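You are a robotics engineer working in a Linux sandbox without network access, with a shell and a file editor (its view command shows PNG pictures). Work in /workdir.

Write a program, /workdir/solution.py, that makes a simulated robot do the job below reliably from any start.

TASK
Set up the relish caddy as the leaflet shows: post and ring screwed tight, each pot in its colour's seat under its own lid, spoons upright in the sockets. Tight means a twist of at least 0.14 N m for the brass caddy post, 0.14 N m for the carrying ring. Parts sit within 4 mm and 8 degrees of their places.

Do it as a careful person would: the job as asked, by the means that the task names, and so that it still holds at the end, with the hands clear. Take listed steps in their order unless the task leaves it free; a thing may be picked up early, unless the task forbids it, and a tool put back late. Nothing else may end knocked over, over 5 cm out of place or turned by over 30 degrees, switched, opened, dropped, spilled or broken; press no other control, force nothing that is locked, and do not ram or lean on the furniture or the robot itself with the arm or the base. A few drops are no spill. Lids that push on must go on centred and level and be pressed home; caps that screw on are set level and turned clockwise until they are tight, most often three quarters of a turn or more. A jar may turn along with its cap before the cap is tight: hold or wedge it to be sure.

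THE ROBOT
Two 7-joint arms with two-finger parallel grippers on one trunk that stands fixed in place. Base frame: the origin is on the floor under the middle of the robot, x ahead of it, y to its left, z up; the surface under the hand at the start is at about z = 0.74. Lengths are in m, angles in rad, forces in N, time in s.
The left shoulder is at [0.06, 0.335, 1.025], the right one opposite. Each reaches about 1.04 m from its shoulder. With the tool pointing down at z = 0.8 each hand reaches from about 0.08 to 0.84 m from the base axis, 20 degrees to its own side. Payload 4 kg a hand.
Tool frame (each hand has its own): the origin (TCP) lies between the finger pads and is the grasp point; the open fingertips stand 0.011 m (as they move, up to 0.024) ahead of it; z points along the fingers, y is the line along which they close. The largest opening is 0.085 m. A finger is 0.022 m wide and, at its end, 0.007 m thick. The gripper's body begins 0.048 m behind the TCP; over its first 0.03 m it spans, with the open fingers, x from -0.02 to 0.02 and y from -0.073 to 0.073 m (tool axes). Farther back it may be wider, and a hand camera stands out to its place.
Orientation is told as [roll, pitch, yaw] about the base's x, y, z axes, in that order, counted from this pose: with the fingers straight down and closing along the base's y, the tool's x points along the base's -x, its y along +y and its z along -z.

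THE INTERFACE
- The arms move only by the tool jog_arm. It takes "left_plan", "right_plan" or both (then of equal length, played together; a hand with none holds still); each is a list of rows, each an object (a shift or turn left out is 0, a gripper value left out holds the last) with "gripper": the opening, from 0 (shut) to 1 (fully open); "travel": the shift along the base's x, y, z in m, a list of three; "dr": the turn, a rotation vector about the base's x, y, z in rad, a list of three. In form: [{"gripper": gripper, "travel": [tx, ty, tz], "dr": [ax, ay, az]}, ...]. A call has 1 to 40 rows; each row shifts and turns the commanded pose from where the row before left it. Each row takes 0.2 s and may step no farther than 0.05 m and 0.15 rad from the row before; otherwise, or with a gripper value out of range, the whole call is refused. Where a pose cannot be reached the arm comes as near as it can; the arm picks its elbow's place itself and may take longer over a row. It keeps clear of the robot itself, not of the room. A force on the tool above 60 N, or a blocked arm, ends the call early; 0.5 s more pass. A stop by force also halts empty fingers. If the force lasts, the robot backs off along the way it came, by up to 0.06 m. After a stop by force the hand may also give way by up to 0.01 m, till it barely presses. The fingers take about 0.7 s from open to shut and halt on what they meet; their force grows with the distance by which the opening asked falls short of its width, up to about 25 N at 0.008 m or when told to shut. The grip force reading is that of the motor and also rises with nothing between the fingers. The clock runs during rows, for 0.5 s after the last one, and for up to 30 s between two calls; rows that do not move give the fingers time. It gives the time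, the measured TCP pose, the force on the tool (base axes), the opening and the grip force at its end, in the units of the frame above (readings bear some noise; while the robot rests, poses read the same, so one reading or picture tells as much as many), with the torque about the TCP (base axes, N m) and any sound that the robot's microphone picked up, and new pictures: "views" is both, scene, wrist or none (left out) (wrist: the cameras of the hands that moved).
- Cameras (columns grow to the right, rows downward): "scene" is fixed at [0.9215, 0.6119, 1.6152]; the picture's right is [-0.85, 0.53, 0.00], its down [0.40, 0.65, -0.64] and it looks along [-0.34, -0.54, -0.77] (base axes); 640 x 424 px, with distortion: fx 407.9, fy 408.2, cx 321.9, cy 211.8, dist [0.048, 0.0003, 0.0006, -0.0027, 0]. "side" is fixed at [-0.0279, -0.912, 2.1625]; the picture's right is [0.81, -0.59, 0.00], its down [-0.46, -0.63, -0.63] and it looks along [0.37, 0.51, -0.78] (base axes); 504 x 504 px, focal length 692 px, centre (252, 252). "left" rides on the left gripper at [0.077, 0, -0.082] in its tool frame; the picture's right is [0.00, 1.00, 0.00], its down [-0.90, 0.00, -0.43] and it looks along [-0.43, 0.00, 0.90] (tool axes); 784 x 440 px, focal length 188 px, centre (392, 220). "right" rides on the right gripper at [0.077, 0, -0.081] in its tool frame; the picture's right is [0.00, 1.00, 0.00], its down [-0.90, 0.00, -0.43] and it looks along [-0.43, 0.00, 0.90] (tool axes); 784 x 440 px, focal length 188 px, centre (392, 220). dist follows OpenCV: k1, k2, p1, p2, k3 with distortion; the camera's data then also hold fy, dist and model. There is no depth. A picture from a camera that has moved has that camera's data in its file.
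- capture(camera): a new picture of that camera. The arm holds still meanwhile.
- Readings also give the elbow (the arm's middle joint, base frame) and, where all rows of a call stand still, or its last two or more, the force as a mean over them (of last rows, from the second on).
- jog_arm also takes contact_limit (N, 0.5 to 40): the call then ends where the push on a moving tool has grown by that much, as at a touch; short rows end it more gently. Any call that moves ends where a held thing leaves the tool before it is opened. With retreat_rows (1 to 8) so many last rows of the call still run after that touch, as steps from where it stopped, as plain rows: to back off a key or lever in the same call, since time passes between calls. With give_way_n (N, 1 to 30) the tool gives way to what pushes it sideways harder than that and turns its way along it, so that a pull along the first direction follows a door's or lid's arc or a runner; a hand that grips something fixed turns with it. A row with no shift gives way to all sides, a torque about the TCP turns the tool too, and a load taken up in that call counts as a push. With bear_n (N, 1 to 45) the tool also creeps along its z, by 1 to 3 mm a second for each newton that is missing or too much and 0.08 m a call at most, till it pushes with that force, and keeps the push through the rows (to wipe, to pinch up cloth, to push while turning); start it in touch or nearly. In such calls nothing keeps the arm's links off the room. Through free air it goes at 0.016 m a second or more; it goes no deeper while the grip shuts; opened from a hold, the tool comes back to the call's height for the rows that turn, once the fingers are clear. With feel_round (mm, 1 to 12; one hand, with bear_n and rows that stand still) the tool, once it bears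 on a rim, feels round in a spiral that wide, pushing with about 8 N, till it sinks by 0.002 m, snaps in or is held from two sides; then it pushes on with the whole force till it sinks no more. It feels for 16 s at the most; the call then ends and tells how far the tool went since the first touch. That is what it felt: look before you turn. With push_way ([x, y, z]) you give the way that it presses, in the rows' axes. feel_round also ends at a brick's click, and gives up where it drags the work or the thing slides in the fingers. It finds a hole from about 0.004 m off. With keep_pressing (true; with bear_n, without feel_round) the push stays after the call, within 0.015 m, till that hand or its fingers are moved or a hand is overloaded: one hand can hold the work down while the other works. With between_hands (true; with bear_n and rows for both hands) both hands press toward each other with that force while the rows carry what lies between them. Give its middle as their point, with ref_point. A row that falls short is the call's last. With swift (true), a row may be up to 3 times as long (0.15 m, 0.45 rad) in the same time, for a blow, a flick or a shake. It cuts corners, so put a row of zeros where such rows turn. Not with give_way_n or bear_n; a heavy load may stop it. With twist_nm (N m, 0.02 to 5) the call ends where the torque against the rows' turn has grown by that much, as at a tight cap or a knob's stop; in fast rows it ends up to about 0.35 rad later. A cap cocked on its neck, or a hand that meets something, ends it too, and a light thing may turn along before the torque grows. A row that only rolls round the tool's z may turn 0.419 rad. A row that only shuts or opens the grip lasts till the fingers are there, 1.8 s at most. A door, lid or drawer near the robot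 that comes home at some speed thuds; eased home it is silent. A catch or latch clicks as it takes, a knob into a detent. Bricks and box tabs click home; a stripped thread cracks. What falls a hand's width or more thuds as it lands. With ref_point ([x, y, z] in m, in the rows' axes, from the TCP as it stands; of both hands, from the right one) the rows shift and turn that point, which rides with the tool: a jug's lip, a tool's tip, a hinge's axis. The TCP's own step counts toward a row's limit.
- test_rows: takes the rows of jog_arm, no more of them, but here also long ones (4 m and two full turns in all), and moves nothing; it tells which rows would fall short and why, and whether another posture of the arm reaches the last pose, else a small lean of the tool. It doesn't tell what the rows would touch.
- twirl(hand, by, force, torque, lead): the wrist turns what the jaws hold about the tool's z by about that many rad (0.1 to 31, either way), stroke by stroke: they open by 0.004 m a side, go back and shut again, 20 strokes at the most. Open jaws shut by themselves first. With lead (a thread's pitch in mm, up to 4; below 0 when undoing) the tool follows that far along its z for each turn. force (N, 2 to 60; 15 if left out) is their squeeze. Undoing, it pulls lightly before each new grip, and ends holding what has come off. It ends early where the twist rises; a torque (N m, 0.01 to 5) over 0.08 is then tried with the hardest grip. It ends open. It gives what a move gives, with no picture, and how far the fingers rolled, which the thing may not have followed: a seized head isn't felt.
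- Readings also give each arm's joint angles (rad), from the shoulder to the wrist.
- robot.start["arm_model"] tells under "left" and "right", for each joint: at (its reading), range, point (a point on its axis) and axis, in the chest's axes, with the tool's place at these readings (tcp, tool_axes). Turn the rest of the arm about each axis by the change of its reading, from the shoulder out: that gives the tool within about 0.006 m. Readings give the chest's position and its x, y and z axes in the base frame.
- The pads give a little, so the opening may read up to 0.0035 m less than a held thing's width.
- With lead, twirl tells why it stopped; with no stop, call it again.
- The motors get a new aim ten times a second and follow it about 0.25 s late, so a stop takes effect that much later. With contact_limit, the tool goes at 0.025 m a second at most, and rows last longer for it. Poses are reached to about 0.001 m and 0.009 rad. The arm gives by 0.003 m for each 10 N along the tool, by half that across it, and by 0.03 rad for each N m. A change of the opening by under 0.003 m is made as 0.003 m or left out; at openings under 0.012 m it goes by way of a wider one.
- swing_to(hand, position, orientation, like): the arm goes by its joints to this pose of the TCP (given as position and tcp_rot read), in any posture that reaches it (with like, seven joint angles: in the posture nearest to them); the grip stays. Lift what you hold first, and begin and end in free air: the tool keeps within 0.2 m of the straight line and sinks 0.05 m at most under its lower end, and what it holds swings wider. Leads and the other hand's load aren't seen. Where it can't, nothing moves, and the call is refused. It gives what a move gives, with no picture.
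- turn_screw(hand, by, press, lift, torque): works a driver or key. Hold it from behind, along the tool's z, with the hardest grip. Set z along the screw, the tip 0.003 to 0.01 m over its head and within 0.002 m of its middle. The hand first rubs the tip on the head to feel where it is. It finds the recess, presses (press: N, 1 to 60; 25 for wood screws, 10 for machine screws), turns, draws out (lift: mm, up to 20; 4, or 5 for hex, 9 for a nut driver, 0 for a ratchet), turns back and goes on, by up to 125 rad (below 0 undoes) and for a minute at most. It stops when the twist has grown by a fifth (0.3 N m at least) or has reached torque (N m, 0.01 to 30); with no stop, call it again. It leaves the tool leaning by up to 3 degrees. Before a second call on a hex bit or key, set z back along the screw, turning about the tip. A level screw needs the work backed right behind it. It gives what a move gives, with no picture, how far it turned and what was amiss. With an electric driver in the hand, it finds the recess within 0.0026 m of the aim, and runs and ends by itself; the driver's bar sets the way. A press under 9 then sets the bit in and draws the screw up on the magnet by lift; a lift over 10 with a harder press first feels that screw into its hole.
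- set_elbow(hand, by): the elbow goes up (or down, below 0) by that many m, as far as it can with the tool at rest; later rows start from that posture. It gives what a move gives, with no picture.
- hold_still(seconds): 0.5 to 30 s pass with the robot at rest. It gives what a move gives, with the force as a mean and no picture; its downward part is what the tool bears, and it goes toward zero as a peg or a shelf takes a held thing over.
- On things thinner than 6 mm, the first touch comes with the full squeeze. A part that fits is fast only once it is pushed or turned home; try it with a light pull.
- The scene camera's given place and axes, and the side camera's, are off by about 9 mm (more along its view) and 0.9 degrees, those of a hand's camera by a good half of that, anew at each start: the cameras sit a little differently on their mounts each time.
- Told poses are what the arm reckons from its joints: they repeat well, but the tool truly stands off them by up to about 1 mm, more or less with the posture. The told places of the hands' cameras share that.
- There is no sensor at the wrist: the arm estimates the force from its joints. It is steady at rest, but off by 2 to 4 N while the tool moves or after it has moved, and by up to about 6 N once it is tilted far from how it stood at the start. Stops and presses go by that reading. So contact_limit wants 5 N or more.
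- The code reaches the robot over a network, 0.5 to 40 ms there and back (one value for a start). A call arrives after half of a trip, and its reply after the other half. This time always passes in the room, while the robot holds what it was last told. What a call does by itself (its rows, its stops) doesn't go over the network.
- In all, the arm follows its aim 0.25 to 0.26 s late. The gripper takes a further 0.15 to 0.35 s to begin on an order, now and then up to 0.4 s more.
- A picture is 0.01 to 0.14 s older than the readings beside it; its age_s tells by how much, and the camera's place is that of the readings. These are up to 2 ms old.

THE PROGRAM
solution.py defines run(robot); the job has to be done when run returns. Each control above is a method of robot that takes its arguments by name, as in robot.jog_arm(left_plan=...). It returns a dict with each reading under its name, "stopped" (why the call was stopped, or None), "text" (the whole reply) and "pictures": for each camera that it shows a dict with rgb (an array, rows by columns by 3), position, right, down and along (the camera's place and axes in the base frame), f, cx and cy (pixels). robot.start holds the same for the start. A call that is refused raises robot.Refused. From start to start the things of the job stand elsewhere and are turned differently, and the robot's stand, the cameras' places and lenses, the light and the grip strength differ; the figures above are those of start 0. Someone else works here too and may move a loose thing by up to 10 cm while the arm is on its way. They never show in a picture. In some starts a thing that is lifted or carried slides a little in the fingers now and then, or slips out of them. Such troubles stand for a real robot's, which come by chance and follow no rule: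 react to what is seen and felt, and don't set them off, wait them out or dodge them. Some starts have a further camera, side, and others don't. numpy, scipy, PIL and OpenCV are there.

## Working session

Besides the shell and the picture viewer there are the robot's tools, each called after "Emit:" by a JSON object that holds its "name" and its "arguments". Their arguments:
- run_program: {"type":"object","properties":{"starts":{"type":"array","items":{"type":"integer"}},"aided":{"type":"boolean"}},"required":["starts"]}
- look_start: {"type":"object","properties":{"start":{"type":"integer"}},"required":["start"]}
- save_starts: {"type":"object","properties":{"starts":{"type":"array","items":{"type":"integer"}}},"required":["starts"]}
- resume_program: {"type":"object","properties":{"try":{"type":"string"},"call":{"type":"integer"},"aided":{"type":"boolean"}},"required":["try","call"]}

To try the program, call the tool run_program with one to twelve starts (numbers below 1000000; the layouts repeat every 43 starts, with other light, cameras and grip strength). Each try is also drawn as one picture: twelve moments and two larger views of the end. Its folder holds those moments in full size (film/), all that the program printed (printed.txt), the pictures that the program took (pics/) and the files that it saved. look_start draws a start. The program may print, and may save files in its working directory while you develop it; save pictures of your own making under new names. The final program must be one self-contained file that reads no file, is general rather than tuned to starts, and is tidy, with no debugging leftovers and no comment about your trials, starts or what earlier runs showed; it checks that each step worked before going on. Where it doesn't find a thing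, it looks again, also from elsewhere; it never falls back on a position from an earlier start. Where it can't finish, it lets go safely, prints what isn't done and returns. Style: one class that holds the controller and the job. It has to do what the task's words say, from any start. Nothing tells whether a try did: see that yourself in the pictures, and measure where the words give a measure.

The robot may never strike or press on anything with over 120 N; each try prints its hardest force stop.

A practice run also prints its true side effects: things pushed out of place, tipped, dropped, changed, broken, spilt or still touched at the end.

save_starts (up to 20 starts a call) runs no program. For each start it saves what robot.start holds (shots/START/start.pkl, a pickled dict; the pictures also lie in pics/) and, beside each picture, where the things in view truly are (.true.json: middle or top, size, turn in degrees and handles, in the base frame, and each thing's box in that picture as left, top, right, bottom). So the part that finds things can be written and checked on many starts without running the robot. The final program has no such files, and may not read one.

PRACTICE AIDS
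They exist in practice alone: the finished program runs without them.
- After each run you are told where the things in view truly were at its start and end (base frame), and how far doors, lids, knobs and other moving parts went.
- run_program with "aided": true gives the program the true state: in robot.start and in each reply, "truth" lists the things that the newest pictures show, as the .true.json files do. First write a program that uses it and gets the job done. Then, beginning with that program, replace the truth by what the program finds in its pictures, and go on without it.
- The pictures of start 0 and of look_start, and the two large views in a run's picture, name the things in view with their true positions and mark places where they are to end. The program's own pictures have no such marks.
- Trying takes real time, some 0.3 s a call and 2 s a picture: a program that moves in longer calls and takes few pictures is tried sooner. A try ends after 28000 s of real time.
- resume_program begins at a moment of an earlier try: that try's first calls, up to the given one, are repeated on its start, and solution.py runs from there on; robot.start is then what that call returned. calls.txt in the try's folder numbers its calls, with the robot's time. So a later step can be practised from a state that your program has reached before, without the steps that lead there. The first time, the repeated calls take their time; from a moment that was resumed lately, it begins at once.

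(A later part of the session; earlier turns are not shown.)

```bash
cd /workdir; cat tmp/vis.py | head -520
```

```text
from itertools import product
from types import SimpleNamespace as Record

import cv2
import numpy as np
from scipy.spatial.transform import Rotation

UP = np.array([0.0, 0.0, 1.0])
TABLE = 0.740
TRAY = 0.744
SEAT_RADIUS = 0.060
SOCKET_RADIUS = 0.084
RACK_HOLES = (-90, -30, 30, 90)
COLOURS = ('yellow', 'blue', 'red', 'green')
MOUNT_PLACE = np.array([0.077, 0.0, -0.081])
MOUNT_AXES = Rotation.from_euler('zyx', [90, -25.36, 0], degrees=True).as_matrix()


def turn(vector):
    return Rotation.from_rotvec(vector).as_matrix()


def spin(degrees):
    return turn(UP * np.radians(degrees))


def way(degrees):
    return spin(degrees)[:, 0]


def reach_of_tips(opening):
    """How far the fingertips stand ahead of the TCP."""
    return 0.024 - 0.0572 + np.sqrt(0.0572 ** 2 - (opening / 2 - 0.005) ** 2)


def cone(z0, r0, z1, r1, marks=0, at=(0, 0, 0), flat=1.0):
    """A solid piece round an upright axis; marks is the number of samples on each outline."""
    return np.diag([1.0, flat, z1 - z0]), np.add(at, UP * z0), r0, r1, marks


def rod(a, b, radius, normal):
    """A round piece from a to b in a plane with the given normal."""
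    along = np.subtract(b, a)
    return np.c_[np.cross(normal, along) / np.linalg.norm(along), normal, along], np.array(a), radius, radius, 1


def circle(z, radius, count=None, at=(0, 0, 0)):
    count = count or int(np.clip(radius * 1.3, 8, 56))
    angle = np.arange(count) * 2 * np.pi / count
    return np.c_[radius * np.cos(angle), radius * np.sin(angle), np.full(count, z)] + at


def model(cones, rims, tints):
    """Packs a part's solid pieces, sharp rims and coloured spots, given in mm."""
    frame, origin, r0, r1, marks = (np.array(column) for column in zip(*cones))
    ends = [circle(z, r, int(np.clip(r, 4, 24))) @ axes.T + at for axes, at, *radii, _ in cones for z, r in enumerate(radii)]
    return Record(
        skin=np.vstack(ends) * 1e-3, cuts=[], profile=None,
        frame=frame * 1e-3, inverse=np.linalg.inv(frame * 1e-3), origin=origin * 1e-3, r0=r0, r1=r1,
        marked=np.repeat(np.arange(len(cones)), marks),
        share=np.concatenate([(np.arange(n) + 0.5) / max(n, 1) for n in marks]),
        rim=np.vstack(rims) * 1e-3,
        rim_way=np.vstack([np.roll(rim, -1, 0) - np.roll(rim, 1, 0) for rim in rims]),
        tints=[(name, np.array(spots) * 1e-3) for name, spots in tints])


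def foot_model():
    return model(
        [cone(0, 68.5, 7.7, 69.6), cone(7.7, 69, 13.5, 24), cone(13.5, 24, 20.3, 22), cone(20.3, 6.6, 55.5, 6.6, 10),
         cone(55.5, 2.4, 66, 2.4, 4)],
        [circle(0, 68.5), circle(7.7, 69.6), circle(20.3, 22, 12), circle(55.5, 6.6)],
        [('grey', np.vstack([circle(8, 60, 12), circle(10, 36, 6)]))])


def turntable_model():
    cones = [cone(0, 97.4, 7.7, 97.7), cone(7.7, 14, 35, 14, 4)]
    rims = [circle(0.5, 97.4), circle(7.7, 97.7), circle(35, 14), circle(35, 7)]
    tints = []
    for k, colour in enumerate(COLOURS):
        seat, socket = 1e3 * SEAT_RADIUS * way(45 + 90 * k), 1e3 * SOCKET_RADIUS * way(90 * k)
        cones += [cone(7.7, 29, 17.6, 29.6, at=seat), cone(7.7, 7, 29.7, 7, 4, socket)]
        rims += [circle(8, 29, 24, seat), circle(17.6, 29.6, 24, seat), circle(17.6, 26.1, 16, seat),
                 circle(29.7, 7, 10, socket), circle(29.7, 3.8, 8, socket)]
        tints.append((colour, circle(16, 17, 5, seat)))
    return model(cones, rims, tints)


def post_model():
    return model(
        [cone(0, 10, 14.7, 10, 4), cone(14.7, 5.2, 57.8, 5.2, 10), cone(57.8, 13, 71.5, 13, 5),
         cone(71.5, 5.3, 84.7, 5.3, 3), cone(84.7, 2.5, 94, 2.5, 3)],
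        [circle(0.7, 10), circle(14.7, 10), circle(57.8, 13), circle(71.5, 13), circle(84.7, 5.3)],
        [('yellow', np.vstack([circle(7, 6, 4), circle(63, 8, 4), np.outer([25, 35, 45, 78], UP)]))])


def ring_model():
    loop = circle(0, 19.1, 24)[:, [0, 2, 1]] + 33.8 * UP
    return model(
        [cone(0, 7.8, 13, 7.8, 4)] + [rod(a, b, 2.8, (0, 1, 0)) for a, b in zip(loop, np.roll(loop, -1, 0))],
        [circle(0.4, 7.8), circle(13, 7.8)],
        [('yellow', np.vstack([circle(6, 4, 4), loop[::2]]))])


def pot_model(colour):
    return model(
        [cone(0, 24, 2.3, 25), cone(2.3, 25.3, 45, 24.9, 9), cone(45, 24.9, 55, 23.2)],
        [circle(2.3, 25), circle(55, 23.2), circle(55, 18.8)],
        [(colour, np.vstack([circle(46, 21, 10), circle(15, 16, 4)]))])


def lid_model(colour):
    return model(
        [cone(0, 18.5, 6.6, 18.5), cone(6.6, 24.8, 10, 24.7), cone(10, 24.7, 15, 7), cone(15, 7, 20, 7),
         cone(20, 8.8, 28, 8.8, 3), cone(28, 8.8, 29.6, 7.7)],
        [circle(6.6, 24.8), circle(10, 24.7), circle(29.6, 7.7)],
        [(colour, np.vstack([circle(10, 19, 10), circle(25, 4, 3)]))])


def spoon_pieces(buried, x):
    angle = np.linspace(0.1, np.pi - 0.1, 9)
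    bowl = np.c_[84.7 - 14.4 * np.cos(angle), 10.5 * np.sin(angle)]
    return ([cone(buried, 2.9, 70.3, 2.9, int(68 - buried) // 3, (x, 0, 0))]
            + [cone(*a, *b, 2, (x, -1.6, 0), 0.28) for a, b in zip(bowl, bowl[1:])])


def spoon_model(buried=0.0):
    """A spoon whose handle is out of sight up to the given height."""
    return model(spoon_pieces(buried, 0), [circle(buried + 0.3, 2.9, 12)], [('grey', np.outer([79, 84, 89], UP))])


def stray_spoon_model():
    """A spoon among clutter: the bowl and both halves of the handle each have to stand out for a match to count."""
    shape = spoon_model()
    shape.cuts = [0.035, 0.070]
    shape.profile = 1e-3 * np.array([(z, 2.9) for z in np.linspace(4, 64, 10)] + [(77, 8.9), (82, 10.3), (87, 10.3), (92, 9)])
    return shape


def rack_pieces():
    return [cone(0, 12, 21.6, 12, at=(x, 0, 0)) for x in np.linspace(-104, 104, 19)]


def rack_model():
    """The wooden rack with its spoons."""
    corners = np.array([[-115, -12, 22], [115, -12, 22], [115, 12, 22], [-115, 12, 22], [-115, -12, 22]])
    rim = np.vstack([np.linspace(a, b, int(np.linalg.norm(b - a) / 5), False) for a, b in zip(corners, corners[1:])])
    return model(rack_pieces() + [piece for x in RACK_HOLES for piece in spoon_pieces(22, x)], [rim],
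                 [('grey', [[x, 0, z] for x in RACK_HOLES for z in (80, 88)])])


def tray_model():
    """The bare rack, and the rim of the tray that it stands on, as things to keep clear of."""
    corners = np.array([[-153.5, 42, 0], [153.5, 42, 0], [153.5, -236, 0], [-153.5, -236, 0], [-153.5, 42, 0]])
    rim = [rod(a + z * UP, b + z * UP, 2, UP) for a, b in zip(corners, corners[1:]) for z in (0, 4, 8)]
    return model(rack_pieces() + rim, [circle(0, 1)], [])


def outline(shape, eye):
    """Points and tangents of the edges that an eye would see, all in the part's frame."""
    k = shape.marked
    local = np.einsum('nij,nj->ni', shape.inverse[k], eye - shape.origin[k])
    slope = shape.r1[k] - shape.r0[k]
    cosine = (shape.r0[k] + slope * local[:, 2]) / np.hypot(local[:, 0], local[:, 1]).clip(1e-6)
    seen = np.abs(cosine) < 0.95
    points, tangents = [shape.rim], [shape.rim_way]
    for side in (-1, 1):
        angle = np.arctan2(local[:, 1], local[:, 0]) + side * np.arccos(cosine.clip(-1, 1))
        out = np.c_[np.cos(angle), np.sin(angle), 0 * angle]
        point = out * (shape.r0[k] + slope * shape.share)[:, None] + np.outer(shape.share, UP)
        points.append((np.einsum('nij,nj->ni', shape.frame[k], point) + shape.origin[k])[seen])
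        tangents.append(np.einsum('nij,nj->ni', shape.frame[k], out * slope[:, None] + UP)[seen])
    tangents = np.vstack(tangents)
    return np.vstack(points), tangents / np.linalg.norm(tangents, axis=1, keepdims=True)


def hidden(points, eye, part):
    """Which points the part hides from the eye."""
    shape = part.shape
    start = np.einsum('nij,mnj->mni', shape.inverse, ((points - part.p) @ part.R)[:, None] - shape.origin)
    ray = np.einsum('nij,nj->ni', shape.inverse, (eye - part.p) @ part.R - shape.origin) - start
    skin = 2e-4 * np.linalg.norm(shape.inverse[:, 2], axis=1)
    ends = (np.stack([skin, 1 - skin])[:, None] - start[..., 2]) / (ray[..., 2] + 1e-12)
    first, last = ends.min(0).clip(0, 1), ends.max(0).clip(0, 1)
    nearest = -(start[..., :2] * ray[..., :2]).sum(2) / (ray[..., :2] ** 2).sum(2).clip(1e-12)
    inside = np.zeros(first.shape, bool)
    for t in (first, last, nearest.clip(first, last)):
        q = start + ray * t[..., None]
        inside |= np.hypot(q[..., 0], q[..., 1]) < shape.r0 + (shape.r1 - shape.r0) * q[..., 2] - 0.35
    return (inside & (first < last)).any(1)


def finger_hulls(opening):
    """Corner points of convex pieces that enclose the fingers, in the tool's frame."""
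    tip, half = reach_of_tips(opening), opening / 2
    levels = [(tip, 0.011, half, half + 0.007), (tip - 0.035, 0.012, half, half + 0.012),
              (tip - 0.045, 0.019, half - 0.002, half + 0.029), (-0.078, 0.020, 0.004, 0.058 + 0.35 * half)]
    return [np.array([[x, side * y, z] for z, wide, inner, outer in pair for x in (-wide, wide) for y in (inner, outer)])
            for side in (-1, 1) for pair in zip(levels, levels[1:])]


def ramp(value, low, high):
    return np.clip((value - low) / (high - low), 0, 1)


def tint_maps(image):
    """Likelihood of each paint at each pixel; the green table top serves as the colour reference."""
    log = np.log(cv2.GaussianBlur(image, (0, 0), 0.9) + 3)
    chroma = log[..., [0, 2]] - log[..., 1:2]
    upper = chroma[:240:3, ::3].reshape(-1, 2)
    upper = upper[upper[:, 0] < -0.05]
    centre = np.array([-0.2, -0.17])
    for radius in (0.25, 0.12, 0.06, 0.06):
        near = upper[np.linalg.norm(upper - centre, axis=1) < radius]
        centre = np.median(near, 0) if len(near) > 500 else centre
    red, blue = np.moveaxis(chroma - centre - [0.22, 0.08], 2, 0)
    hue, depth = np.degrees(np.arctan2(blue, red)), np.hypot(red, blue)

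    def paint(middle, spread, least):
        return ramp(np.abs(hue - middle), spread + 15, spread) * ramp(depth, least, least + 0.15)

    return {'red': paint(-8, 17, 0.25), 'yellow': paint(-72, 15, 0.28), 'blue': paint(118, 30, 0.15),
            'green': paint(-128, 15, 0.27), 'grey': ramp(depth, 0.24, 0.12) * ramp(red, -0.16, -0.08)}


def edge_maps(image):
    """Strength of edges for each of eight directions of their normal."""
    dx, dy = (cv2.Scharr(image, -1, *order) / 32 for order in ((1, 0), (0, 1)))
    xx, xy, yy = (cv2.GaussianBlur((a * b).sum(2), (0, 0), 0.6) for a, b in ((dx, dx), (dx, dy), (dy, dy)))
    size = np.sqrt(xx + yy) + 1e-3
    strength = size ** 2 / (size ** 2 + 4.5 ** 2)
    for angle in np.arange(8) * np.pi / 8:
        c, s = float(np.cos(angle)), float(np.sin(angle))
        yield strength * ((c * c * xx + 2 * c * s * xy + s * s * yy) / size ** 2).clip(0, 1) ** 3


def camera(view):
    """Place and axes of a view's camera, with the present calibration of its mount."""
    return view.p + view.R @ view.mount.p, view.R @ view.mount.R


def project(view, points):
    eye, axes = camera(view)
    q = (points - eye) @ axes
    return q[..., :2] / q[..., 2:].clip(0.01) * view.f + view.centre


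def as_bytes(shares):
    return np.uint8(255.0 * np.asarray(shares))


def make_view(picture, tcp, mount):
    """Prepares a hand camera's picture, without the lowest rows, which show only the gripper."""
    image = cv2.GaussianBlur(picture['rgb'][:356].astype(np.float32), (0, 0), 0.6)
    axes = Rotation.from_matrix(np.c_[picture['right'], picture['down'], picture['along']]).as_matrix()
    edges = [as_bytes(strength) for strength in edge_maps(image)]
    return Record(
        p=tcp, R=axes @ MOUNT_AXES.T, mount=mount, f=picture['f'], centre=np.array([picture['cx'], picture['cy']]),
        image=image, shades=np.log(image + 8) @ np.float32(np.eye(3) - 0.2), tints={name: as_bytes(tint) for name, tint in tint_maps(image).items()}, edges=np.array(edges),
        soft_edges=np.array([cv2.GaussianBlur(cv2.dilate(e, np.ones((3, 3))), (0, 0), 0.8) for e in edges]),
        blind=np.pad(np.zeros(np.subtract(image.shape[:2], 8), bool), 4, constant_values=True))


def blank_out_fingers(view, p, R, opening, margin):
    mask = np.zeros(view.blind.shape, np.uint8)
    eye, axes = camera(view)
    for hull in finger_hulls(opening):
        corners = p + hull @ R.T
        if ((corners - eye) @ axes[:, 2]).max() > 0.01:
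            cv2.fillConvexPoly(mask, cv2.convexHull(np.int32(np.round(project(view, corners)))), 1)
    view.blind |= cv2.dilate(mask, np.ones((margin, margin), np.uint8)) > 0


def cells(view, pixels):
    """Row and column of the pixels; those outside the picture fall on its blind border."""
    rows, columns = view.blind.shape
    return (pixels[..., 1] + 0.5).astype(int).clip(0, rows - 1), (pixels[..., 0] + 0.5).astype(int).clip(0, columns - 1)


def uncovered(view, points, part, others):
    """Which points of a part are not hidden by any other part."""
    eye, keep = camera(view)[0], np.ones(len(points), bool)
    for other in others:
        if other is not part:
            keep[keep] = ~hidden(points[keep], eye, other)
    return keep


def visible_edges(view, part, others=()):
    """The part's edge points that should show: in its own frame, as pixels, and their normals."""
    eye = camera(view)[0]
    local, tangents = outline(part.shape, (eye - part.p) @ part.R)
    points = part.p + local @ part.R.T
    keep = ~hidden(points, eye, part) & uncovered(view, points, part, others)
    pixels = project(view, points[keep])
    along = project(view, points[keep] + 1e-4 * tangents[keep] @ part.R.T) - pixels
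    along /= np.linalg.norm(along, axis=1, keepdims=True).clip(1e-9)
    return local[keep], pixels, np.c_[along[:, 1], -along[:, 0]]


def direction_bins(normals):
    return np.round(np.arctan2(normals[:, 1], normals[:, 0]) * 8 / np.pi).astype(int) % 8


def nearest_edges(view, pixels, normals, width):
    """Offset along each normal to the likeliest edge within width pixels, and that edge's contrast."""
    steps = np.arange(-width - 1, width + 1.01, 0.25)
    line = pixels[:, None] + normals[:, None] * steps[:, None]
    profile = sum(cv2.remap(view.image, np.float32(line + side * normals[:, None, ::-1] * [-1, 1]), None,
                            cv2.INTER_CUBIC, borderMode=cv2.BORDER_REPLICATE) for side in (-0.7, 0, 0.7)) / 3
    slope, steps = np.linalg.norm(profile[:, 4:] - profile[:, :-4], axis=2), steps[2:-2]
    peak = (slope[:, 1:-1] >= slope[:, 2:]) & (slope[:, 1:-1] > slope[:, :-2])
    merit = peak * np.sqrt(slope[:, 1:-1]) * np.exp(-(steps[1:-1] / width) ** 2)
    best = merit.argmax(1) + 1
    before, top, after = (slope[np.arange(len(best)), best + k] for k in (-1, 0, 1))
    offset = steps[best] + 0.125 * (before - after) / np.minimum(before - 2 * top + after, -1e-6)
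    return np.where(peak.any(1), offset, 0), top * peak.any(1)


def edge_equations(view, part, seed, others, width, axes, pivot):
    """Misfit of the edges found near the seed's, with its change by the part's and the mount's pose."""
    local, pixels, normals = visible_edges(view, seed, others)
    shown = ~view.blind[cells(view, pixels)]
    if not shown.any():
        return np.zeros(0), np.zeros(0), np.zeros((0, 6)), np.zeros((0, 6))
    local, pixels, normals = local[shown], pixels[shown], normals[shown]
    offset, contrast = nearest_edges(view, pixels, normals, width)
    points = part.p + local @ part.R.T
    misfit = ((project(view, points) - pixels) * normals).sum(1) - offset
    eye, frame = camera(view)
    q = (points - eye) @ frame
    slope = np.c_[normals, -(normals * q[:, :2]).sum(1) / q[:, 2]] * view.f / q[:, 2:] @ frame.T
    return (misfit, ramp(contrast, 3, 15), np.c_[slope @ axes, np.cross(points - pivot, slope) @ axes],
            -np.c_[slope @ view.R, np.cross(points - eye, slope) @ view.R])


def fit(parts, views, slack, others=(), widths=(4, 3, 2, 1.5, 1.5), about=None, mount_slack=(0,) * 6, seeds=None):
    """Moves the parts, and the camera's mount if it has slack, till their edges lie on those seen.

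    slack is the expected error along and round the base's axes, or those of the pose `about`.
    seeds holds, for each view, copies of the parts as they appear in that view alone.
    """
    sigma = np.r_[np.tile(slack, len(parts)), mount_slack]
    total = np.zeros(len(sigma))
    mount = views[0].mount
    axes = about[1] if about else np.eye(3)
    for width in widths:
        misfits, weights, slopes = [], [], []
        for v, view in enumerate(views):
            for k, part in enumerate(parts):
                seed = seeds[v][k] if seeds else part
                if seed is None:
                    continue
                misfit, weight, by_part, by_mount = edge_equations(
                    view, part, seed, () if seeds else others, width, axes, about[0] if about else part.p)
                slope = np.zeros((len(misfit), len(sigma)))
                slope[:, 6 * k:6 * k + 6], slope[:, -6:] = by_part, by_mount
                misfits.append(misfit), weights.append(weight), slopes.append(slope * sigma)
        misfit, weight, slope = np.concatenate(misfits), np.concatenate(weights), np.vstack(slopes)
        step = np.zeros(len(sigma))
        for scale in ((30, 3, 1, 0.5) if seeds else (width, width / 3, width / 5, width / 5)):
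            trust = weight / (1 + ((misfit + slope @ step) / scale) ** 2)
            step = -np.linalg.solve(slope.T * trust @ slope + np.eye(len(sigma)), slope.T @ (trust * misfit) + total)
        total, seeds = total + step, None
        moves = (step * sigma).reshape(-1, 2, 3)
        for part, (shift, twist) in zip(parts, moves):
            pivot, rotation = about[0] if about else part.p, turn(axes @ twist)
            part.p, part.R = pivot + rotation @ (part.p - pivot) + axes @ shift, rotation @ part.R
        mount.p, mount.R = mount.p + moves[-1, 0], turn(moves[-1, 1]) @ mount.R


def sections(shape, heights):
    """For each height on a part, a row that is one at the section that it lies in."""
    return np.eye(len(shape.cuts) + 1)[np.digitize(heights, shape.cuts)]


def relief_score(view, part, shifts, others):
    """How well the weakest section of a grey part stands out from both its flanks, and the share of it in view."""
    heights, radii = part.shape.profile.T
    spine = part.p + np.outer(heights, part.R[:, 2])
    side = np.cross(part.R[:, 2], spine - camera(view)[0])
    offsets = np.c_[-radii - 0.003, -0.45 * radii, 0.45 * radii, radii + 0.003] / np.linalg.norm(side, axis=1)[:, None]
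    where = cells(view, project(view, spine[:, None] + side[:, None] * offsets[..., None] + shifts[:, None, None]))
    shades, member = view.shades[where], sections(part.shape, heights)
    contrast = np.linalg.norm(shades[:, :, ::3] - shades[:, :, 1:3], axis=3).min(2)
    relief = ramp(contrast, 0.04, 0.14) * view.tints['grey'][where][:, :, 1:3].mean(2) / 255
    shown = ~view.blind[where].any(2) & uncovered(view, spine, part, others)
    return ramp((((relief * shown) @ member + 0.3) / (shown @ member + 0.5)).min(1), 0.2, 0.9), shown.mean(1)


def tint_score(view, part, shifts, others=()):
    """How well the part's colours show for each shift of it, and the share of its spots in view."""
    if part.shape.profile is not None:
        return relief_score(view, part, shifts, others)
    score, count, total = np.zeros(len(shifts)), np.zeros(len(shifts)), 0
    for name, spots in part.shape.tints:
        points = part.p + spots @ part.R.T
        where = cells(view, project(view, points + shifts[:, None]))
        shown = ~view.blind[where] & uncovered(view, points, part, others)
        score += (view.tints[name][where] * shown).sum(1) / 255
        count += shown.sum(1)
        total += len(spots)
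    return (score + 0.4) / (count + 0.5), count / total


def rough_score(views, part, shifts, cover):
    """A tolerant measure of how well edges and colours agree with the views, for each shift of the part."""
    score, weight = np.zeros((2, len(shifts), len(part.shape.cuts) + 1))
    for view in views:
        local, _, normals = visible_edges(view, part, cover)
        if not len(local):
            continue
        every = slice(None, None, len(local) // 100 + 1)
        where = cells(view, project(view, part.p + local[every] @ part.R.T + shifts[:, None]))
        shown, member = ~view.blind[where], sections(part.shape, local[every, 2])
        member /= member.sum(0).clip(1)
        strength = (view.soft_edges[(direction_bins(normals[every]), *where)] * shown) @ member / 255
        score += strength * (0.3 + tint_score(view, part, shifts)[0][:, None])
        weight += shown @ member
    return (score / (weight + 0.3)).min(1)


def support(views, part, others=()):
    """How much of the part's edges and colours the views confirm, and the largest share of it in view."""
    found, tried = np.zeros((2, len(part.shape.cuts) + 1))
    tints, shares = [], []
    for view in views:
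        local, pixels, normals = visible_edges(view, part, others)
        shown = ~view.blind[cells(view, pixels)]
        if shown.sum() < 8:
            continue
        member = sections(part.shape, local[shown, 2]) / len(visible_edges(view, part)[0])
        pixels, normals = pixels[shown], normals[shown]
        offset, _ = nearest_edges(view, pixels, normals, 1.5)
        strength = view.edges[(direction_bins(normals), *cells(view, pixels + normals * offset[:, None]))]
        found += strength * ramp(np.abs(offset), 1.6, 0.6) @ member / 255
        tried += member.sum(0)
        tints.append(tint_score(view, part, np.zeros((1, 3)), others)[0][0])
        shares.append(member.sum())
    edges = (found / tried.clip(0.06 * len(part.shape.cuts) + 1e-6)).min()
    tint, most = np.dot(tints, shares) / max(sum(shares), 1e-6), max(shares, default=0.0)
    return Record(edges=edges, tint=tint, share=most, merit=edges * ramp(tint, -0.1, 0.7) * ramp(most, 0.05, 0.3))


def lowest(part):
    return part.p[2] + (part.shape.skin @ part.R[2]).min()


def lattice(half, step, first=(1, 0, 0), second=(0, 1, 0)):
    """Shifts on a square grid in the plane of two directions."""
    ticks = np.arange(-round(half / step), round(half / step) + 1) * step
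    return (ticks[:, None, None] * np.array(first) + ticks[:, None] * np.array(second)).reshape(-1, 3)


def candidates(shape, views, poses, shifts, count, cover, taken):
    """The likeliest distinct poses of a part, among the given poses with each of the shifts.

    cover holds the parts that may hide some of it, taken the places at which other parts stand.
    """
    found = []
    for p, R in poses:
        part = Record(shape=shape, p=p, R=R)
        tints, shares = np.array([tint_score(view, part, shifts[::3]) for view in views]).transpose(1, 0, 2)
        if ((tints * shares).sum(0) / shares.sum(0).clip(0.3)).max() > 0.3 or len(poses) == 1:
            score = rough_score(views, part, shifts, cover)
            for place in taken:
                score[np.linalg.norm(p + shifts - place, axis=1) < 0.015] = 0
            found.append((score.max(), p + shifts[score.argmax()], R))
    chosen = []
    for _, p, R in sorted(found, key=lambda entry: -entry[0]):
        if len(chosen) < count and all(np.linalg.norm(p - c.p) > 0.006 or np.abs(R - c.R).max() > 0.2 for c in chosen):
            chosen.append(Record(shape=shape, p=p, R=R))
    return chosen


def distance(points, part):
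    """The least distance from the points to the part."""
    shape = part.shape
    q = np.einsum('nij,mnj->mni', shape.inverse, ((points - part.p) @ part.R)[:, None] - shape.origin)
    radial = 1e-3 * (np.hypot(q[..., 0], q[..., 1]) - shape.r0 - (shape.r1 - shape.r0) * q[..., 2].clip(0, 1))
    axial = np.maximum(-q[..., 2], q[..., 2] - 1) * np.linalg.norm(shape.frame[:, :, 2], axis=1)
    return (np.hypot(radial.clip(0), axial.clip(0)) + np.maximum(radial, axial).clip(None, 0)).min()


def hand_points(opening):
    """Points on the fingers, the gripper's body and the camera, in the tool's frame."""
    points = []
    for hull in finger_hulls(opening):
        corners = hull.reshape(2, 2, 2, 3)
        corners = np.concatenate([corners, corners.mean(1, keepdims=True)], 1)
        points += [(corners[0] + t * (corners[1] - corners[0])).reshape(-1, 3) for t in np.linspace(0, 1, 5)]
    points += [circle(z, 0.045, 12) for z in (-0.085, -0.12, -0.16)]
    points += [MOUNT_PLACE + [x, y, z] for x in (-0.02, 0.015) for y in (-0.025, 0, 0.025) for z in (-0.025, 0.005)]
    points.append([[x, y, -0.048] for x in (-0.02, 0.02) for y in (-0.02, 0, 0.02)])
    return np.vstack(points)
```

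```bash
cd /workdir; sed -n 1,400p tmp/job.py
```

```text
SHOULDER = {'left': np.array([0.06, 0.335, 1.025]), 'right': np.array([0.06, -0.335, 1.025])}
SIDE = {'left': 1, 'right': -1}
OTHER = {'left': 'right', 'right': 'left'}
ELBOW_UP = {'left': [0.0, 0.6, -0.6, 1.3, 0.3, 1.4, 2.5], 'right': [-0.6, 0.6, -1.4, 1.4, 0.6, 1.6, 2.4]}
LEAST_YAW = {'left': -45, 'right': -285}
REST = {'left': np.array([0.52, 0.52, 0.98]), 'right': np.array([0.52, -0.27, 0.98])}
STATIONS = {'left': [(0.66, 0.22), (0.66, 0.48), (0.60, 0.02), (0.54, 0.34), (0.54, 0.60), (0.50, 0.14)],
            'right': [(0.66, -0.34), (0.64, -0.10), (0.56, 0.08), (0.54, -0.22), (0.60, -0.50), (0.50, -0.02)]}
SPARE_SPOTS = [np.array([0.41, y, TABLE]) for y in (-0.1, 0.05, 0.2)]
SEARCH_SPOTS = [np.array([x, y, TRAY]) for x in (0.44, 0.63, 0.82) for y in (-0.45, -0.25, -0.05, 0.15, 0.35, 0.55)]
WRIST, ARM_FOLDED, ARM_STRETCHED = 0.3095, 0.28, 0.728
NUDGES = [(0, 0), (0, 0), (1.3, 0), (-1.3, 0), (0, 1.3), (0, -1.3), (0, 0), (2.2, 1.2), (-2.2, -1.2)]
PITCH, THREAD_TURNS, TWIST = 0.001, 4, 0.22
BURIED = 22.3


def kind(hand, tilt, period, least, pitches, girths=(), **lengths):
    """How a sort of part is handled; lengths in mm, angles in degrees.

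    tilt: lean of the tool; period: turn after which the part looks the same (0: any); least: the support at which
    it counts as seen; pitches: leans at which it may rest after a fall; girths: height, width and own axis (None:
    any across) of the holds on it when it lies, the handiest first; top: its height; seat: height of its base over
    the table when set in; lead: the way it goes down into its place; grasp: height and width at which it is held
    when it stands; depth: how far the fingertips pass that spot; play: extra opening.
    """
    sort = Record(hand=hand, tilt=tilt, period=period, least=least, pitches=pitches,
                  girths=[(1e-3 * spot, 1e-3 * width, axis) for spot, width, axis in girths],
                  **{name: np.multiply(value, 1e-3) for name, value in lengths.items()})
    sort.spot, sort.width = sort.grasp
    return sort


FOOT = kind('left', 0, 0, 0.45, (0,), top=67, seat=0, lead=0, grasp=(44, 13), depth=12, play=24)
TURNTABLE = kind('left', 0, 360, 0.36, (0, 10, 20, 30), top=35, seat=20, lead=47, grasp=(24, 28), depth=12, play=16)
POST = kind('left', 0, 0, 0.45, (0, 87, 75, 100), [(64.5, 26, None), (36, 10.4, None), (7, 20, None)],
            top=94, seat=60, lead=7, grasp=(64.5, 26), depth=14, play=16)
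RING = kind('left', 0, 180, 0.45, (0, 96, 82, 110), [(34, 44, 0), (28, 55.7, 2)],
            top=56, seat=145, lead=5, grasp=(34, 5.5), depth=9, play=26)
POT = kind('right', 30, 0, 0.48, (0, 90, 15, 75, 105, 30, 60, 45, 180, 165, 120), [(32, 50, None), (27.5, 55, 2)],
           top=55, seat=28, lead=10, grasp=(38, 50), depth=13, play=13)
LID = kind('right', 30, 0, 0.48, (0, 15, 135, 30, 150, 120, 45, 180, 165, 60, 75, 90, 105), [(8, 49.5, None)],
           top=30, seat=76.5, lead=7, grasp=(25, 18), depth=5, play=16)
SPOON = kind('right', 40, 360, 0.36, (90, 101, 79, 111, 68), [(spot, 6, None) for spot in (46, 57, 35, 23, 11)],
             top=98, seat=28, lead=22, grasp=(46, 6), depth=8, play=28)
RACK = kind('right', 0, 360, 0.38, (0,), top=22, seat=0, lead=0, grasp=(0, 0), depth=0, play=0)


def attitude(yaw, tilt=0.0):
    """The tool's axes when it heads toward yaw and its fingers lean forward by tilt."""
    return spin(yaw) @ turn([0, -np.radians(tilt), 0]) @ np.diag([-1.0, 1.0, -1.0])


def rotation_vector(R):
    return Rotation.from_matrix(R).as_rotvec()


def bearing(vector):
    return np.degrees(np.arctan2(vector[1], vector[0]))


def wrap(degrees, period=360):
    return (degrees + period / 2) % period - period / 2


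def angle_between(a, b):
    return np.degrees(np.arctan2(np.linalg.norm(np.cross(a, b)), np.dot(a, b)))


def aligning(a, b):
    """The least rotation that takes the direction a to the direction b."""
    normal = np.cross(a, b)
    return turn(normal / max(np.linalg.norm(normal), 1e-9) * np.radians(angle_between(a, b)))


def at_height(p, z):
    return np.array([p[0], p[1], z])


def middle(part, sort=None):
    return part.p + (sort or part.kind).top / 2 * part.R[:, 2]


def yaw_of(hand, R):
    """The tool's heading, counted through the range that this hand's wrist can turn."""
    return (bearing(R[:, 1]) - 90 - LEAST_YAW[hand]) % 360 + LEAST_YAW[hand]


def within_reach(hand, p, R):
    arm = p - WRIST * R[:, 2] - SHOULDER[hand]
    roll = SIDE[hand] * (yaw_of(hand, R) - bearing(arm))
    return ARM_FOLDED < np.linalg.norm(arm) < ARM_STRETCHED and -25 < roll < 325


def is_far(hand, point, height):
    """Whether the hand has to lean to get over a point at this height above the tray."""
    return not within_reach(hand, at_height(point, TRAY + height + 0.05), attitude(bearing(point - SHOULDER[hand])))


def drawn_in(hand, p, R):
    """The pose, drawn toward the shoulder by as much as it lies beyond the arm's reach."""
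    arm = p - WRIST * R[:, 2] - SHOULDER[hand]
    share = np.sqrt(ARM_STRETCHED ** 2 - arm[2] ** 2) / np.linalg.norm(arm[:2])
    return p - max(1 - share, 0) * at_height(arm, 0), R


def line(hand, start, end, step):
    """Poses from start to end, turning the way round that the wrist allows."""
    (p, R), (q, Q) = start, end
    first, last = yaw_of(hand, R), yaw_of(hand, Q)
    lean = rotation_vector(spin(-last) @ Q @ (spin(-first) @ R).T)
    angle = np.radians(abs(last - first)) + np.linalg.norm(lean)
    count = int(max(1, np.ceil(np.linalg.norm(q - p) / step), np.ceil(angle / 0.14)))
    return [(p + t * (q - p), spin(first + t * (last - first)) @ turn(t * lean) @ spin(-first) @ R)
            for t in np.arange(1, count + 1) / count]


def grasp_point(part, R, spot, width):
    """Where the TCP stands when a tool with these axes holds the part at the spot."""
    return part.p + spot * part.R[:, 2] - R[:, 2] * (reach_of_tips(width) - part.kind.depth)


def grasp_pose(part, yaw, tilt):
    R = attitude(yaw, tilt)
    return grasp_point(part, R, *part.kind.grasp), R


def resting_poses(part, pitch, level):
    """The part's poses at one lean, with its middle over the origin and its lowest point at the level."""
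    sort, poses = part.kind, []
    headings = int(np.ceil(np.sin(np.radians(pitch)) * max(sort.top, 0.04) * np.pi / 0.006 + 1e-6))
    for heading in np.arange(headings) * 360 / headings:
        spins = range(0, sort.period, 10 if sort is TURNTABLE else 30) if sort.period and pitch < 45 else [heading]
        for own in spins:
            R = spin(heading) @ turn([np.radians(pitch), 0, 0]) @ spin(own - heading)
            poses.append((at_height(-sort.top / 2 * R[:, 2], level - (part.shape.skin @ R[2]).min()), R))
    return poses


def tiling(centre, half, step):
    """Shifts within one tile, and the middles of the tiles that cover a rectangle."""
    tile = 23 * step
    xs, ys = (c + tile * (np.arange(n) - (n - 1) / 2) for c, n in zip(centre, np.ceil(2 * np.array(half) / tile)))
    return lattice(11 * step, step), [np.array([x, y, 0]) for x in xs for y in ys]


class RelishCaddy:
    """Assembles the caddy: the left hand builds the stand, the right hand loads it."""

    def __init__(self, robot):
        self.robot = robot
        self.now = robot.start
        self.aim = {hand: self.pose(hand) for hand in SHOULDER}
        self.mounts = {hand: Record(p=MOUNT_PLACE, R=MOUNT_AXES, margin=17) for hand in SHOULDER}
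        self.load = {hand: None for hand in SHOULDER}
        self.tray_spots = {}
        self.failed_holds = []
        self.parts = []
        self.foot = self.add('foot', FOOT, foot_model())
        self.turntable = self.add('turntable', TURNTABLE, turntable_model())
        self.post = self.add('post', POST, post_model())
        self.ring = self.add('ring', RING, ring_model())
        self.pots = [self.add(f'{colour} pot', POT, pot_model(colour)) for colour in COLOURS]
        self.lids = [self.add(f'{colour} lid', LID, lid_model(colour)) for colour in COLOURS]
        self.spoons = [self.add(f'spoon {k + 1}', SPOON, spoon_model(BURIED)) for k in range(4)]
        self.rack = self.add('spoon rack', RACK, rack_model())
        for k, (pot, lid) in enumerate(zip(self.pots, self.lids)):
            pot.berth = lid.berth = SEAT_RADIUS * way(45 + 90 * k)

    def add(self, name, sort, shape):
        part = Record(name=name, kind=sort, shape=shape, p=None, R=np.eye(3), berth=np.zeros(3),
                      fallen=False, mounted=False, tight=False, done=False, attempts=0)
        self.parts.append(part)
        return part

    def known(self, but=None):
        return [part for part in self.parts if part.p is not None and part is not but]

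    # Moving

    def pose(self, hand):
        R = Rotation.from_euler('xyz', self.now[f'{hand}_tcp_rot']).as_matrix() @ attitude(0)
        return np.array(self.now[f'{hand}_position']), R

    def opening(self, hand):
        return self.now[f'{hand}_opening']

    def holding(self, hand):
        return self.load[hand] is not None and self.opening(hand) > 0.002

    def note(self, hand, reply, follow_tool):
        """Takes in a reply. The record of the commanded pose is drawn toward the measured one."""
        self.now = reply
        (p, R), (q, Q) = self.aim[hand], self.pose(hand)
        share = 1.0 if follow_tool else 0.5
        self.aim[hand] = p + share * (q - p), turn(share * rotation_vector(Q @ R.T)) @ R
        load = self.load[hand]
        if load:
            load.part.p, load.part.R = q + Q @ load.p, Q @ load.R
            if 'left the tool' in reply['text']:
                self.load[hand] = None

    def follow(self, hand, poses, opening=None, **limits):
        """Runs through the poses, one row each. Tells whether the tool got to the end."""
        for first in range(0, len(poses), 40):
            rows, (p, R) = [], self.aim[hand]
            for q, Q in poses[first:first + 40]:
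                shift, twist = np.round(q - p, 4), np.round(rotation_vector(Q @ R.T), 4)
                rows.append({'travel': shift.tolist(), 'dr': twist.tolist()})
                p, R = p + shift, turn(twist) @ R
            if opening is not None:
                rows[0]['gripper'] = float(np.clip(opening / 0.085, 0, 1))
            reply = self.robot.jog_arm(**{f'{hand}_plan': rows}, **limits)
            self.aim[hand] = p, R
            short = bool(reply['stopped']) or np.linalg.norm(reply[f'{hand}_position'] - p) > 0.008
            self.note(hand, reply, short)
            if short:
                return False
        return True

    def move(self, hand, p, R=None, step=0.03, **options):
        end = np.array(p), self.aim[hand][1] if R is None else R
        return self.follow(hand, line(hand, self.aim[hand], end, step), **options)

    def shift(self, hand, by, **options):
        return self.move(hand, self.aim[hand][0] + by, **options)

    def grip(self, hand, opening):
        self.follow(hand, [self.aim[hand]], opening)

    def gap(self, points, spare=None):
        """The least distance of the points from the known parts, up to 0.05."""
        gaps = [0.05]
        for part in self.known(spare):
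            near = points[np.linalg.norm(points - part.p, axis=1) < np.linalg.norm(part.shape.skin, axis=1).max() + 0.05]
            if len(near):
                gaps.append(distance(near, part))
        return min(gaps)

    def swept(self, hand, poses, opening, slide=0.0):
        """Points on the hand and on its load at the poses; the load may have slid down by so much."""
        local, load = hand_points(opening), self.load[hand]
        points = [p + local @ R.T for p, R in poses]
        if load:
            body = load.p + load.part.shape.skin @ load.R.T
            points += [p + body @ R.T - sag * UP for p, R in poses for sag in {0, slide / 2, slide}]
        return np.vstack(points)

    def clearance(self, hand, poses, opening, slide=0.0):
        load = self.load[hand]
        return self.gap(self.swept(hand, poses, opening, slide), load and load.part)

    def route(self, hand, p, R, opening):
        """Poses that go up, across and down, as low as clears the parts, also if the load slides in the fingers."""
        (start, S), load = self.aim[hand], self.load[hand]
        wide, low = max(self.opening(hand), opening or 0), max(start[2], p[2])
        slide = min(0.03, load.part.kind.top - load.part.kind.spot + load.part.kind.depth) if load else 0
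        for z in np.arange(low, max(low, 1.1) + 0.004, 0.008):
            over, above = (at_height(start, z), S), (at_height(p, z), R)
            across = [drawn_in(hand, *pose) for pose in line(hand, over, above, 0.012)]
            high = self.swept(hand, across, wide)[:, 2].min() > TRAY + 0.064
            if high and self.clearance(hand, across, wide, slide) > 0.009:
                break
        step, poses = 0.025 if load else 0.04, []
        across = [drawn_in(hand, *pose) for pose in [over] + line(hand, over, above, step)]
        for leg in [(start, S), across[0]], across, [across[-1], (p, R)]:
            if not all(np.allclose(a, b, atol=1e-4) for a, b in zip(leg[0], leg[-1])):
                poses += [pose for a, b in zip(leg, leg[1:]) for pose in line(hand, a, b, step + 0.001)] + leg[-1:]
        return poses or [(p, R)]

    def travel(self, hand, p, R, opening=None):
        """Goes to a pose. An arm that jams or winds its wrist the wrong way starts afresh from its usual posture."""
        arrived = self.follow(hand, self.route(hand, p, R, opening), opening)
        jammed = not arrived and not self.now['stopped']
        wound = self.now[f'{hand}_joint angles'][5] < 0 and R[2, 0] < 0.1 and not self.load[hand]
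        if (jammed or wound) and self.take_up_posture(hand):
            arrived = self.follow(hand, self.route(hand, p, R, opening), opening)
        return arrived

    def rest(self, hand):
        if np.linalg.norm(self.aim[hand][0] - REST[hand]) > 0.01:
            self.travel(hand, REST[hand], attitude(130 * SIDE[hand], -45))

    def take_up_posture(self, hand):
        """Raises the hand clear of the parts and swings the arm into its usual posture."""
        p, R = self.aim[hand]
        self.move(hand, *drawn_in(hand, at_height(p, max(p[2], 1.03)), R))
        if self.pose(hand)[0][2] < 0.99:
            return False
        place = (SHOULDER[hand] + [0.36, 0, 0.025]).tolist()
        try:
            reply = self.robot.swing_to(hand=hand, position=place, orientation=[0, 0, 0], like=ELBOW_UP[hand])
        except self.robot.Refused:
            return False
        self.note(hand, reply, True)
        return True

    # Looking

    def look(self, hand):
        picture = self.robot.capture(camera=hand)['pictures'][hand]
        view = make_view(picture, self.pose(hand)[0], self.mounts[hand])
        blank_out_fingers(view, view.p, view.R, self.opening(hand), view.mount.margin)
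        blank_out_fingers(view, *self.pose(OTHER[hand]), self.opening(OTHER[hand]), 3)
        return view

    def look_from(self, hand, p, R):
        """Takes a picture from the nearest pose that the empty hand can reach with room to spare."""
        for z in max(p[2], TRAY + 0.09) + np.arange(50) * 0.004:
            pose = drawn_in(hand, at_height(p, z), R)
            if self.clearance(hand, [pose], 0) > 0.018:
                break
        self.travel(hand, *pose, 0)
        return self.look(hand)

    def look_across(self, hand, point):
        """A view of a point from the hand's own side, with the camera above the fingers."""
        for azimuth in SIDE[hand] * np.array([130, 115, 145, 100, 85]):
            R = attitude(azimuth, -45)
            p = point + 0.165 * way(azimuth) + 0.095 * UP - R @ MOUNT_PLACE
            if within_reach(hand, p, R):
                break
        return self.look_from(hand, p, R)

    def look_over(self, hand, point, height, beyond=False):
        """Two views down on a point, with the camera on the robot's side of the fingers or beyond them."""
        yaw = bearing(point - SHOULDER[hand]) + 15 * SIDE[hand]
        tilt = 20 * is_far(hand, point, height)
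        R, ahead = (attitude(yaw + 180, -10), -0.05) if beyond else (attitude(yaw, tilt), 0.05 - 0.005 * tilt)
        return [self.look_from(hand, at_height(point, TRAY + height) + spin(yaw) @ [ahead, side, 0], R)
                for side in (-0.055, 0.055)]

    def best_match(self, part, views, poses, shifts, slack, count, **options):
        """Fits the likeliest candidates to the views and gives the one that is best confirmed."""
        best = Record(score=Record(merit=0.0))
        cover, taken = (self.known(part), []) if part.mounted else ([], [other.p for other in self.known(part)])
        for guess in candidates(part.shape, views, poses, shifts, count, cover, taken):
            fit([guess], views, slack, self.surroundings(part, guess), **options)
            guess.score = support(views, guess, self.surroundings(part, guess))
            if guess.score.merit > best.score.merit and (part.mounted or self.has_room(part, guess)):
                best = guess
        return best

    def surroundings(self, part, match):
        """Copies of the other parts as they stand if this one is at the match: the turntable takes the caddy along."""
        others = [Record(**vars(other)) for other in self.known(part)]
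        if part is self.turntable and part.mounted:
            change = match.R @ part.R.T
            for other in others:
                if other.mounted:
                    other.p = match.p + change @ (other.p - part.p)
                    other.R = other.R if other.kind in (FOOT, POST, RING) else change @ other.R
        return others

    def has_room(self, part, match):
        """Whether a match for the part reaches into no other part, but for the end that is made to go into one."""
        body = part.shape.skin[part.shape.skin[:, 2] > part.kind.lead]
        apart = all(np.linalg.norm(match.p - other.p) > 0.01 for other in self.known(part))
        return apart and self.gap(match.p + body @ match.R.T, part) > -0.003

    def adopt(self, part, match, strictness=1.0):
        """Takes over a match's pose if it is good enough."""
        if match.score.merit < strictness * part.kind.least:
            return False
        for other, moved in zip(self.known(part), self.surroundings(part, match)):
            other.p, other.R = moved.p, moved.R
        part.p, part.R = match.p, match.R
        return True

    def track(self, views, part, half=0.008):
        """Measures a part that stands about where it is thought to be."""
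        turns = (-12, -8, -4, 0, 4, 8, 12) if part.kind.period else (0,)
        slack = [0.01, 0.01, 0, 0, 0, 0.2 * bool(part.kind.period)]
        poses = [(part.p, spin(angle) @ part.R) for angle in turns]
        return self.adopt(part, self.best_match(part, views, poses, lattice(half, 0.001), slack, 2))

    def still_there(self, part, view):
        """Tells whether a view shows the standing part where it is thought to be."""
        lean = 0.03 * (part.kind is SPOON)
        slack = [0.003, 0.003, 0, lean, lean, 0.2 * bool(part.kind.period)]
        match = self.best_match(part, [view], [(part.p, part.R)], lattice(0.003, 0.001), slack, 1)
        self.report(part, match)
        return match.score.merit > 0.75 * part.kind.least and np.linalg.norm(match.p - part.p) < 0.006

    def report(self, part, match):
        pass

    def seek(self, views, part, centre, half, strictness=1.0):
        """Searches a rectangle for a part that stands upright."""
        shifts, tiles = tiling(centre, half, 0.003 if part.kind is TURNTABLE else 0.002)
        z = TABLE + part.kind.seat if part.mounted or part.kind is FOOT else TRAY
        turns = range(0, part.kind.period or 1, 4 if part.kind is RACK else 10 if part.kind is TURNTABLE else 30)
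        poses = [(tile + z * UP, spin(angle)) for tile in tiles for angle in turns]
        slack = [0.01, 0.01, 0.005, 0, 0, 0.2 * bool(part.kind.period)]
        match = self.best_match(part, views, poses, shifts, slack, 8)
        if match.score.merit < part.kind.least:
            return False
        if views[0].mount.margin < 10:
            slack[2] = 0
            matches = [self.best_match(part, views, [(at_height(match.p, height), match.R)], lattice(0.01, 0.001), slack, 1)
                       for height in ([z] if part.mounted else [TABLE, TRAY])]
```

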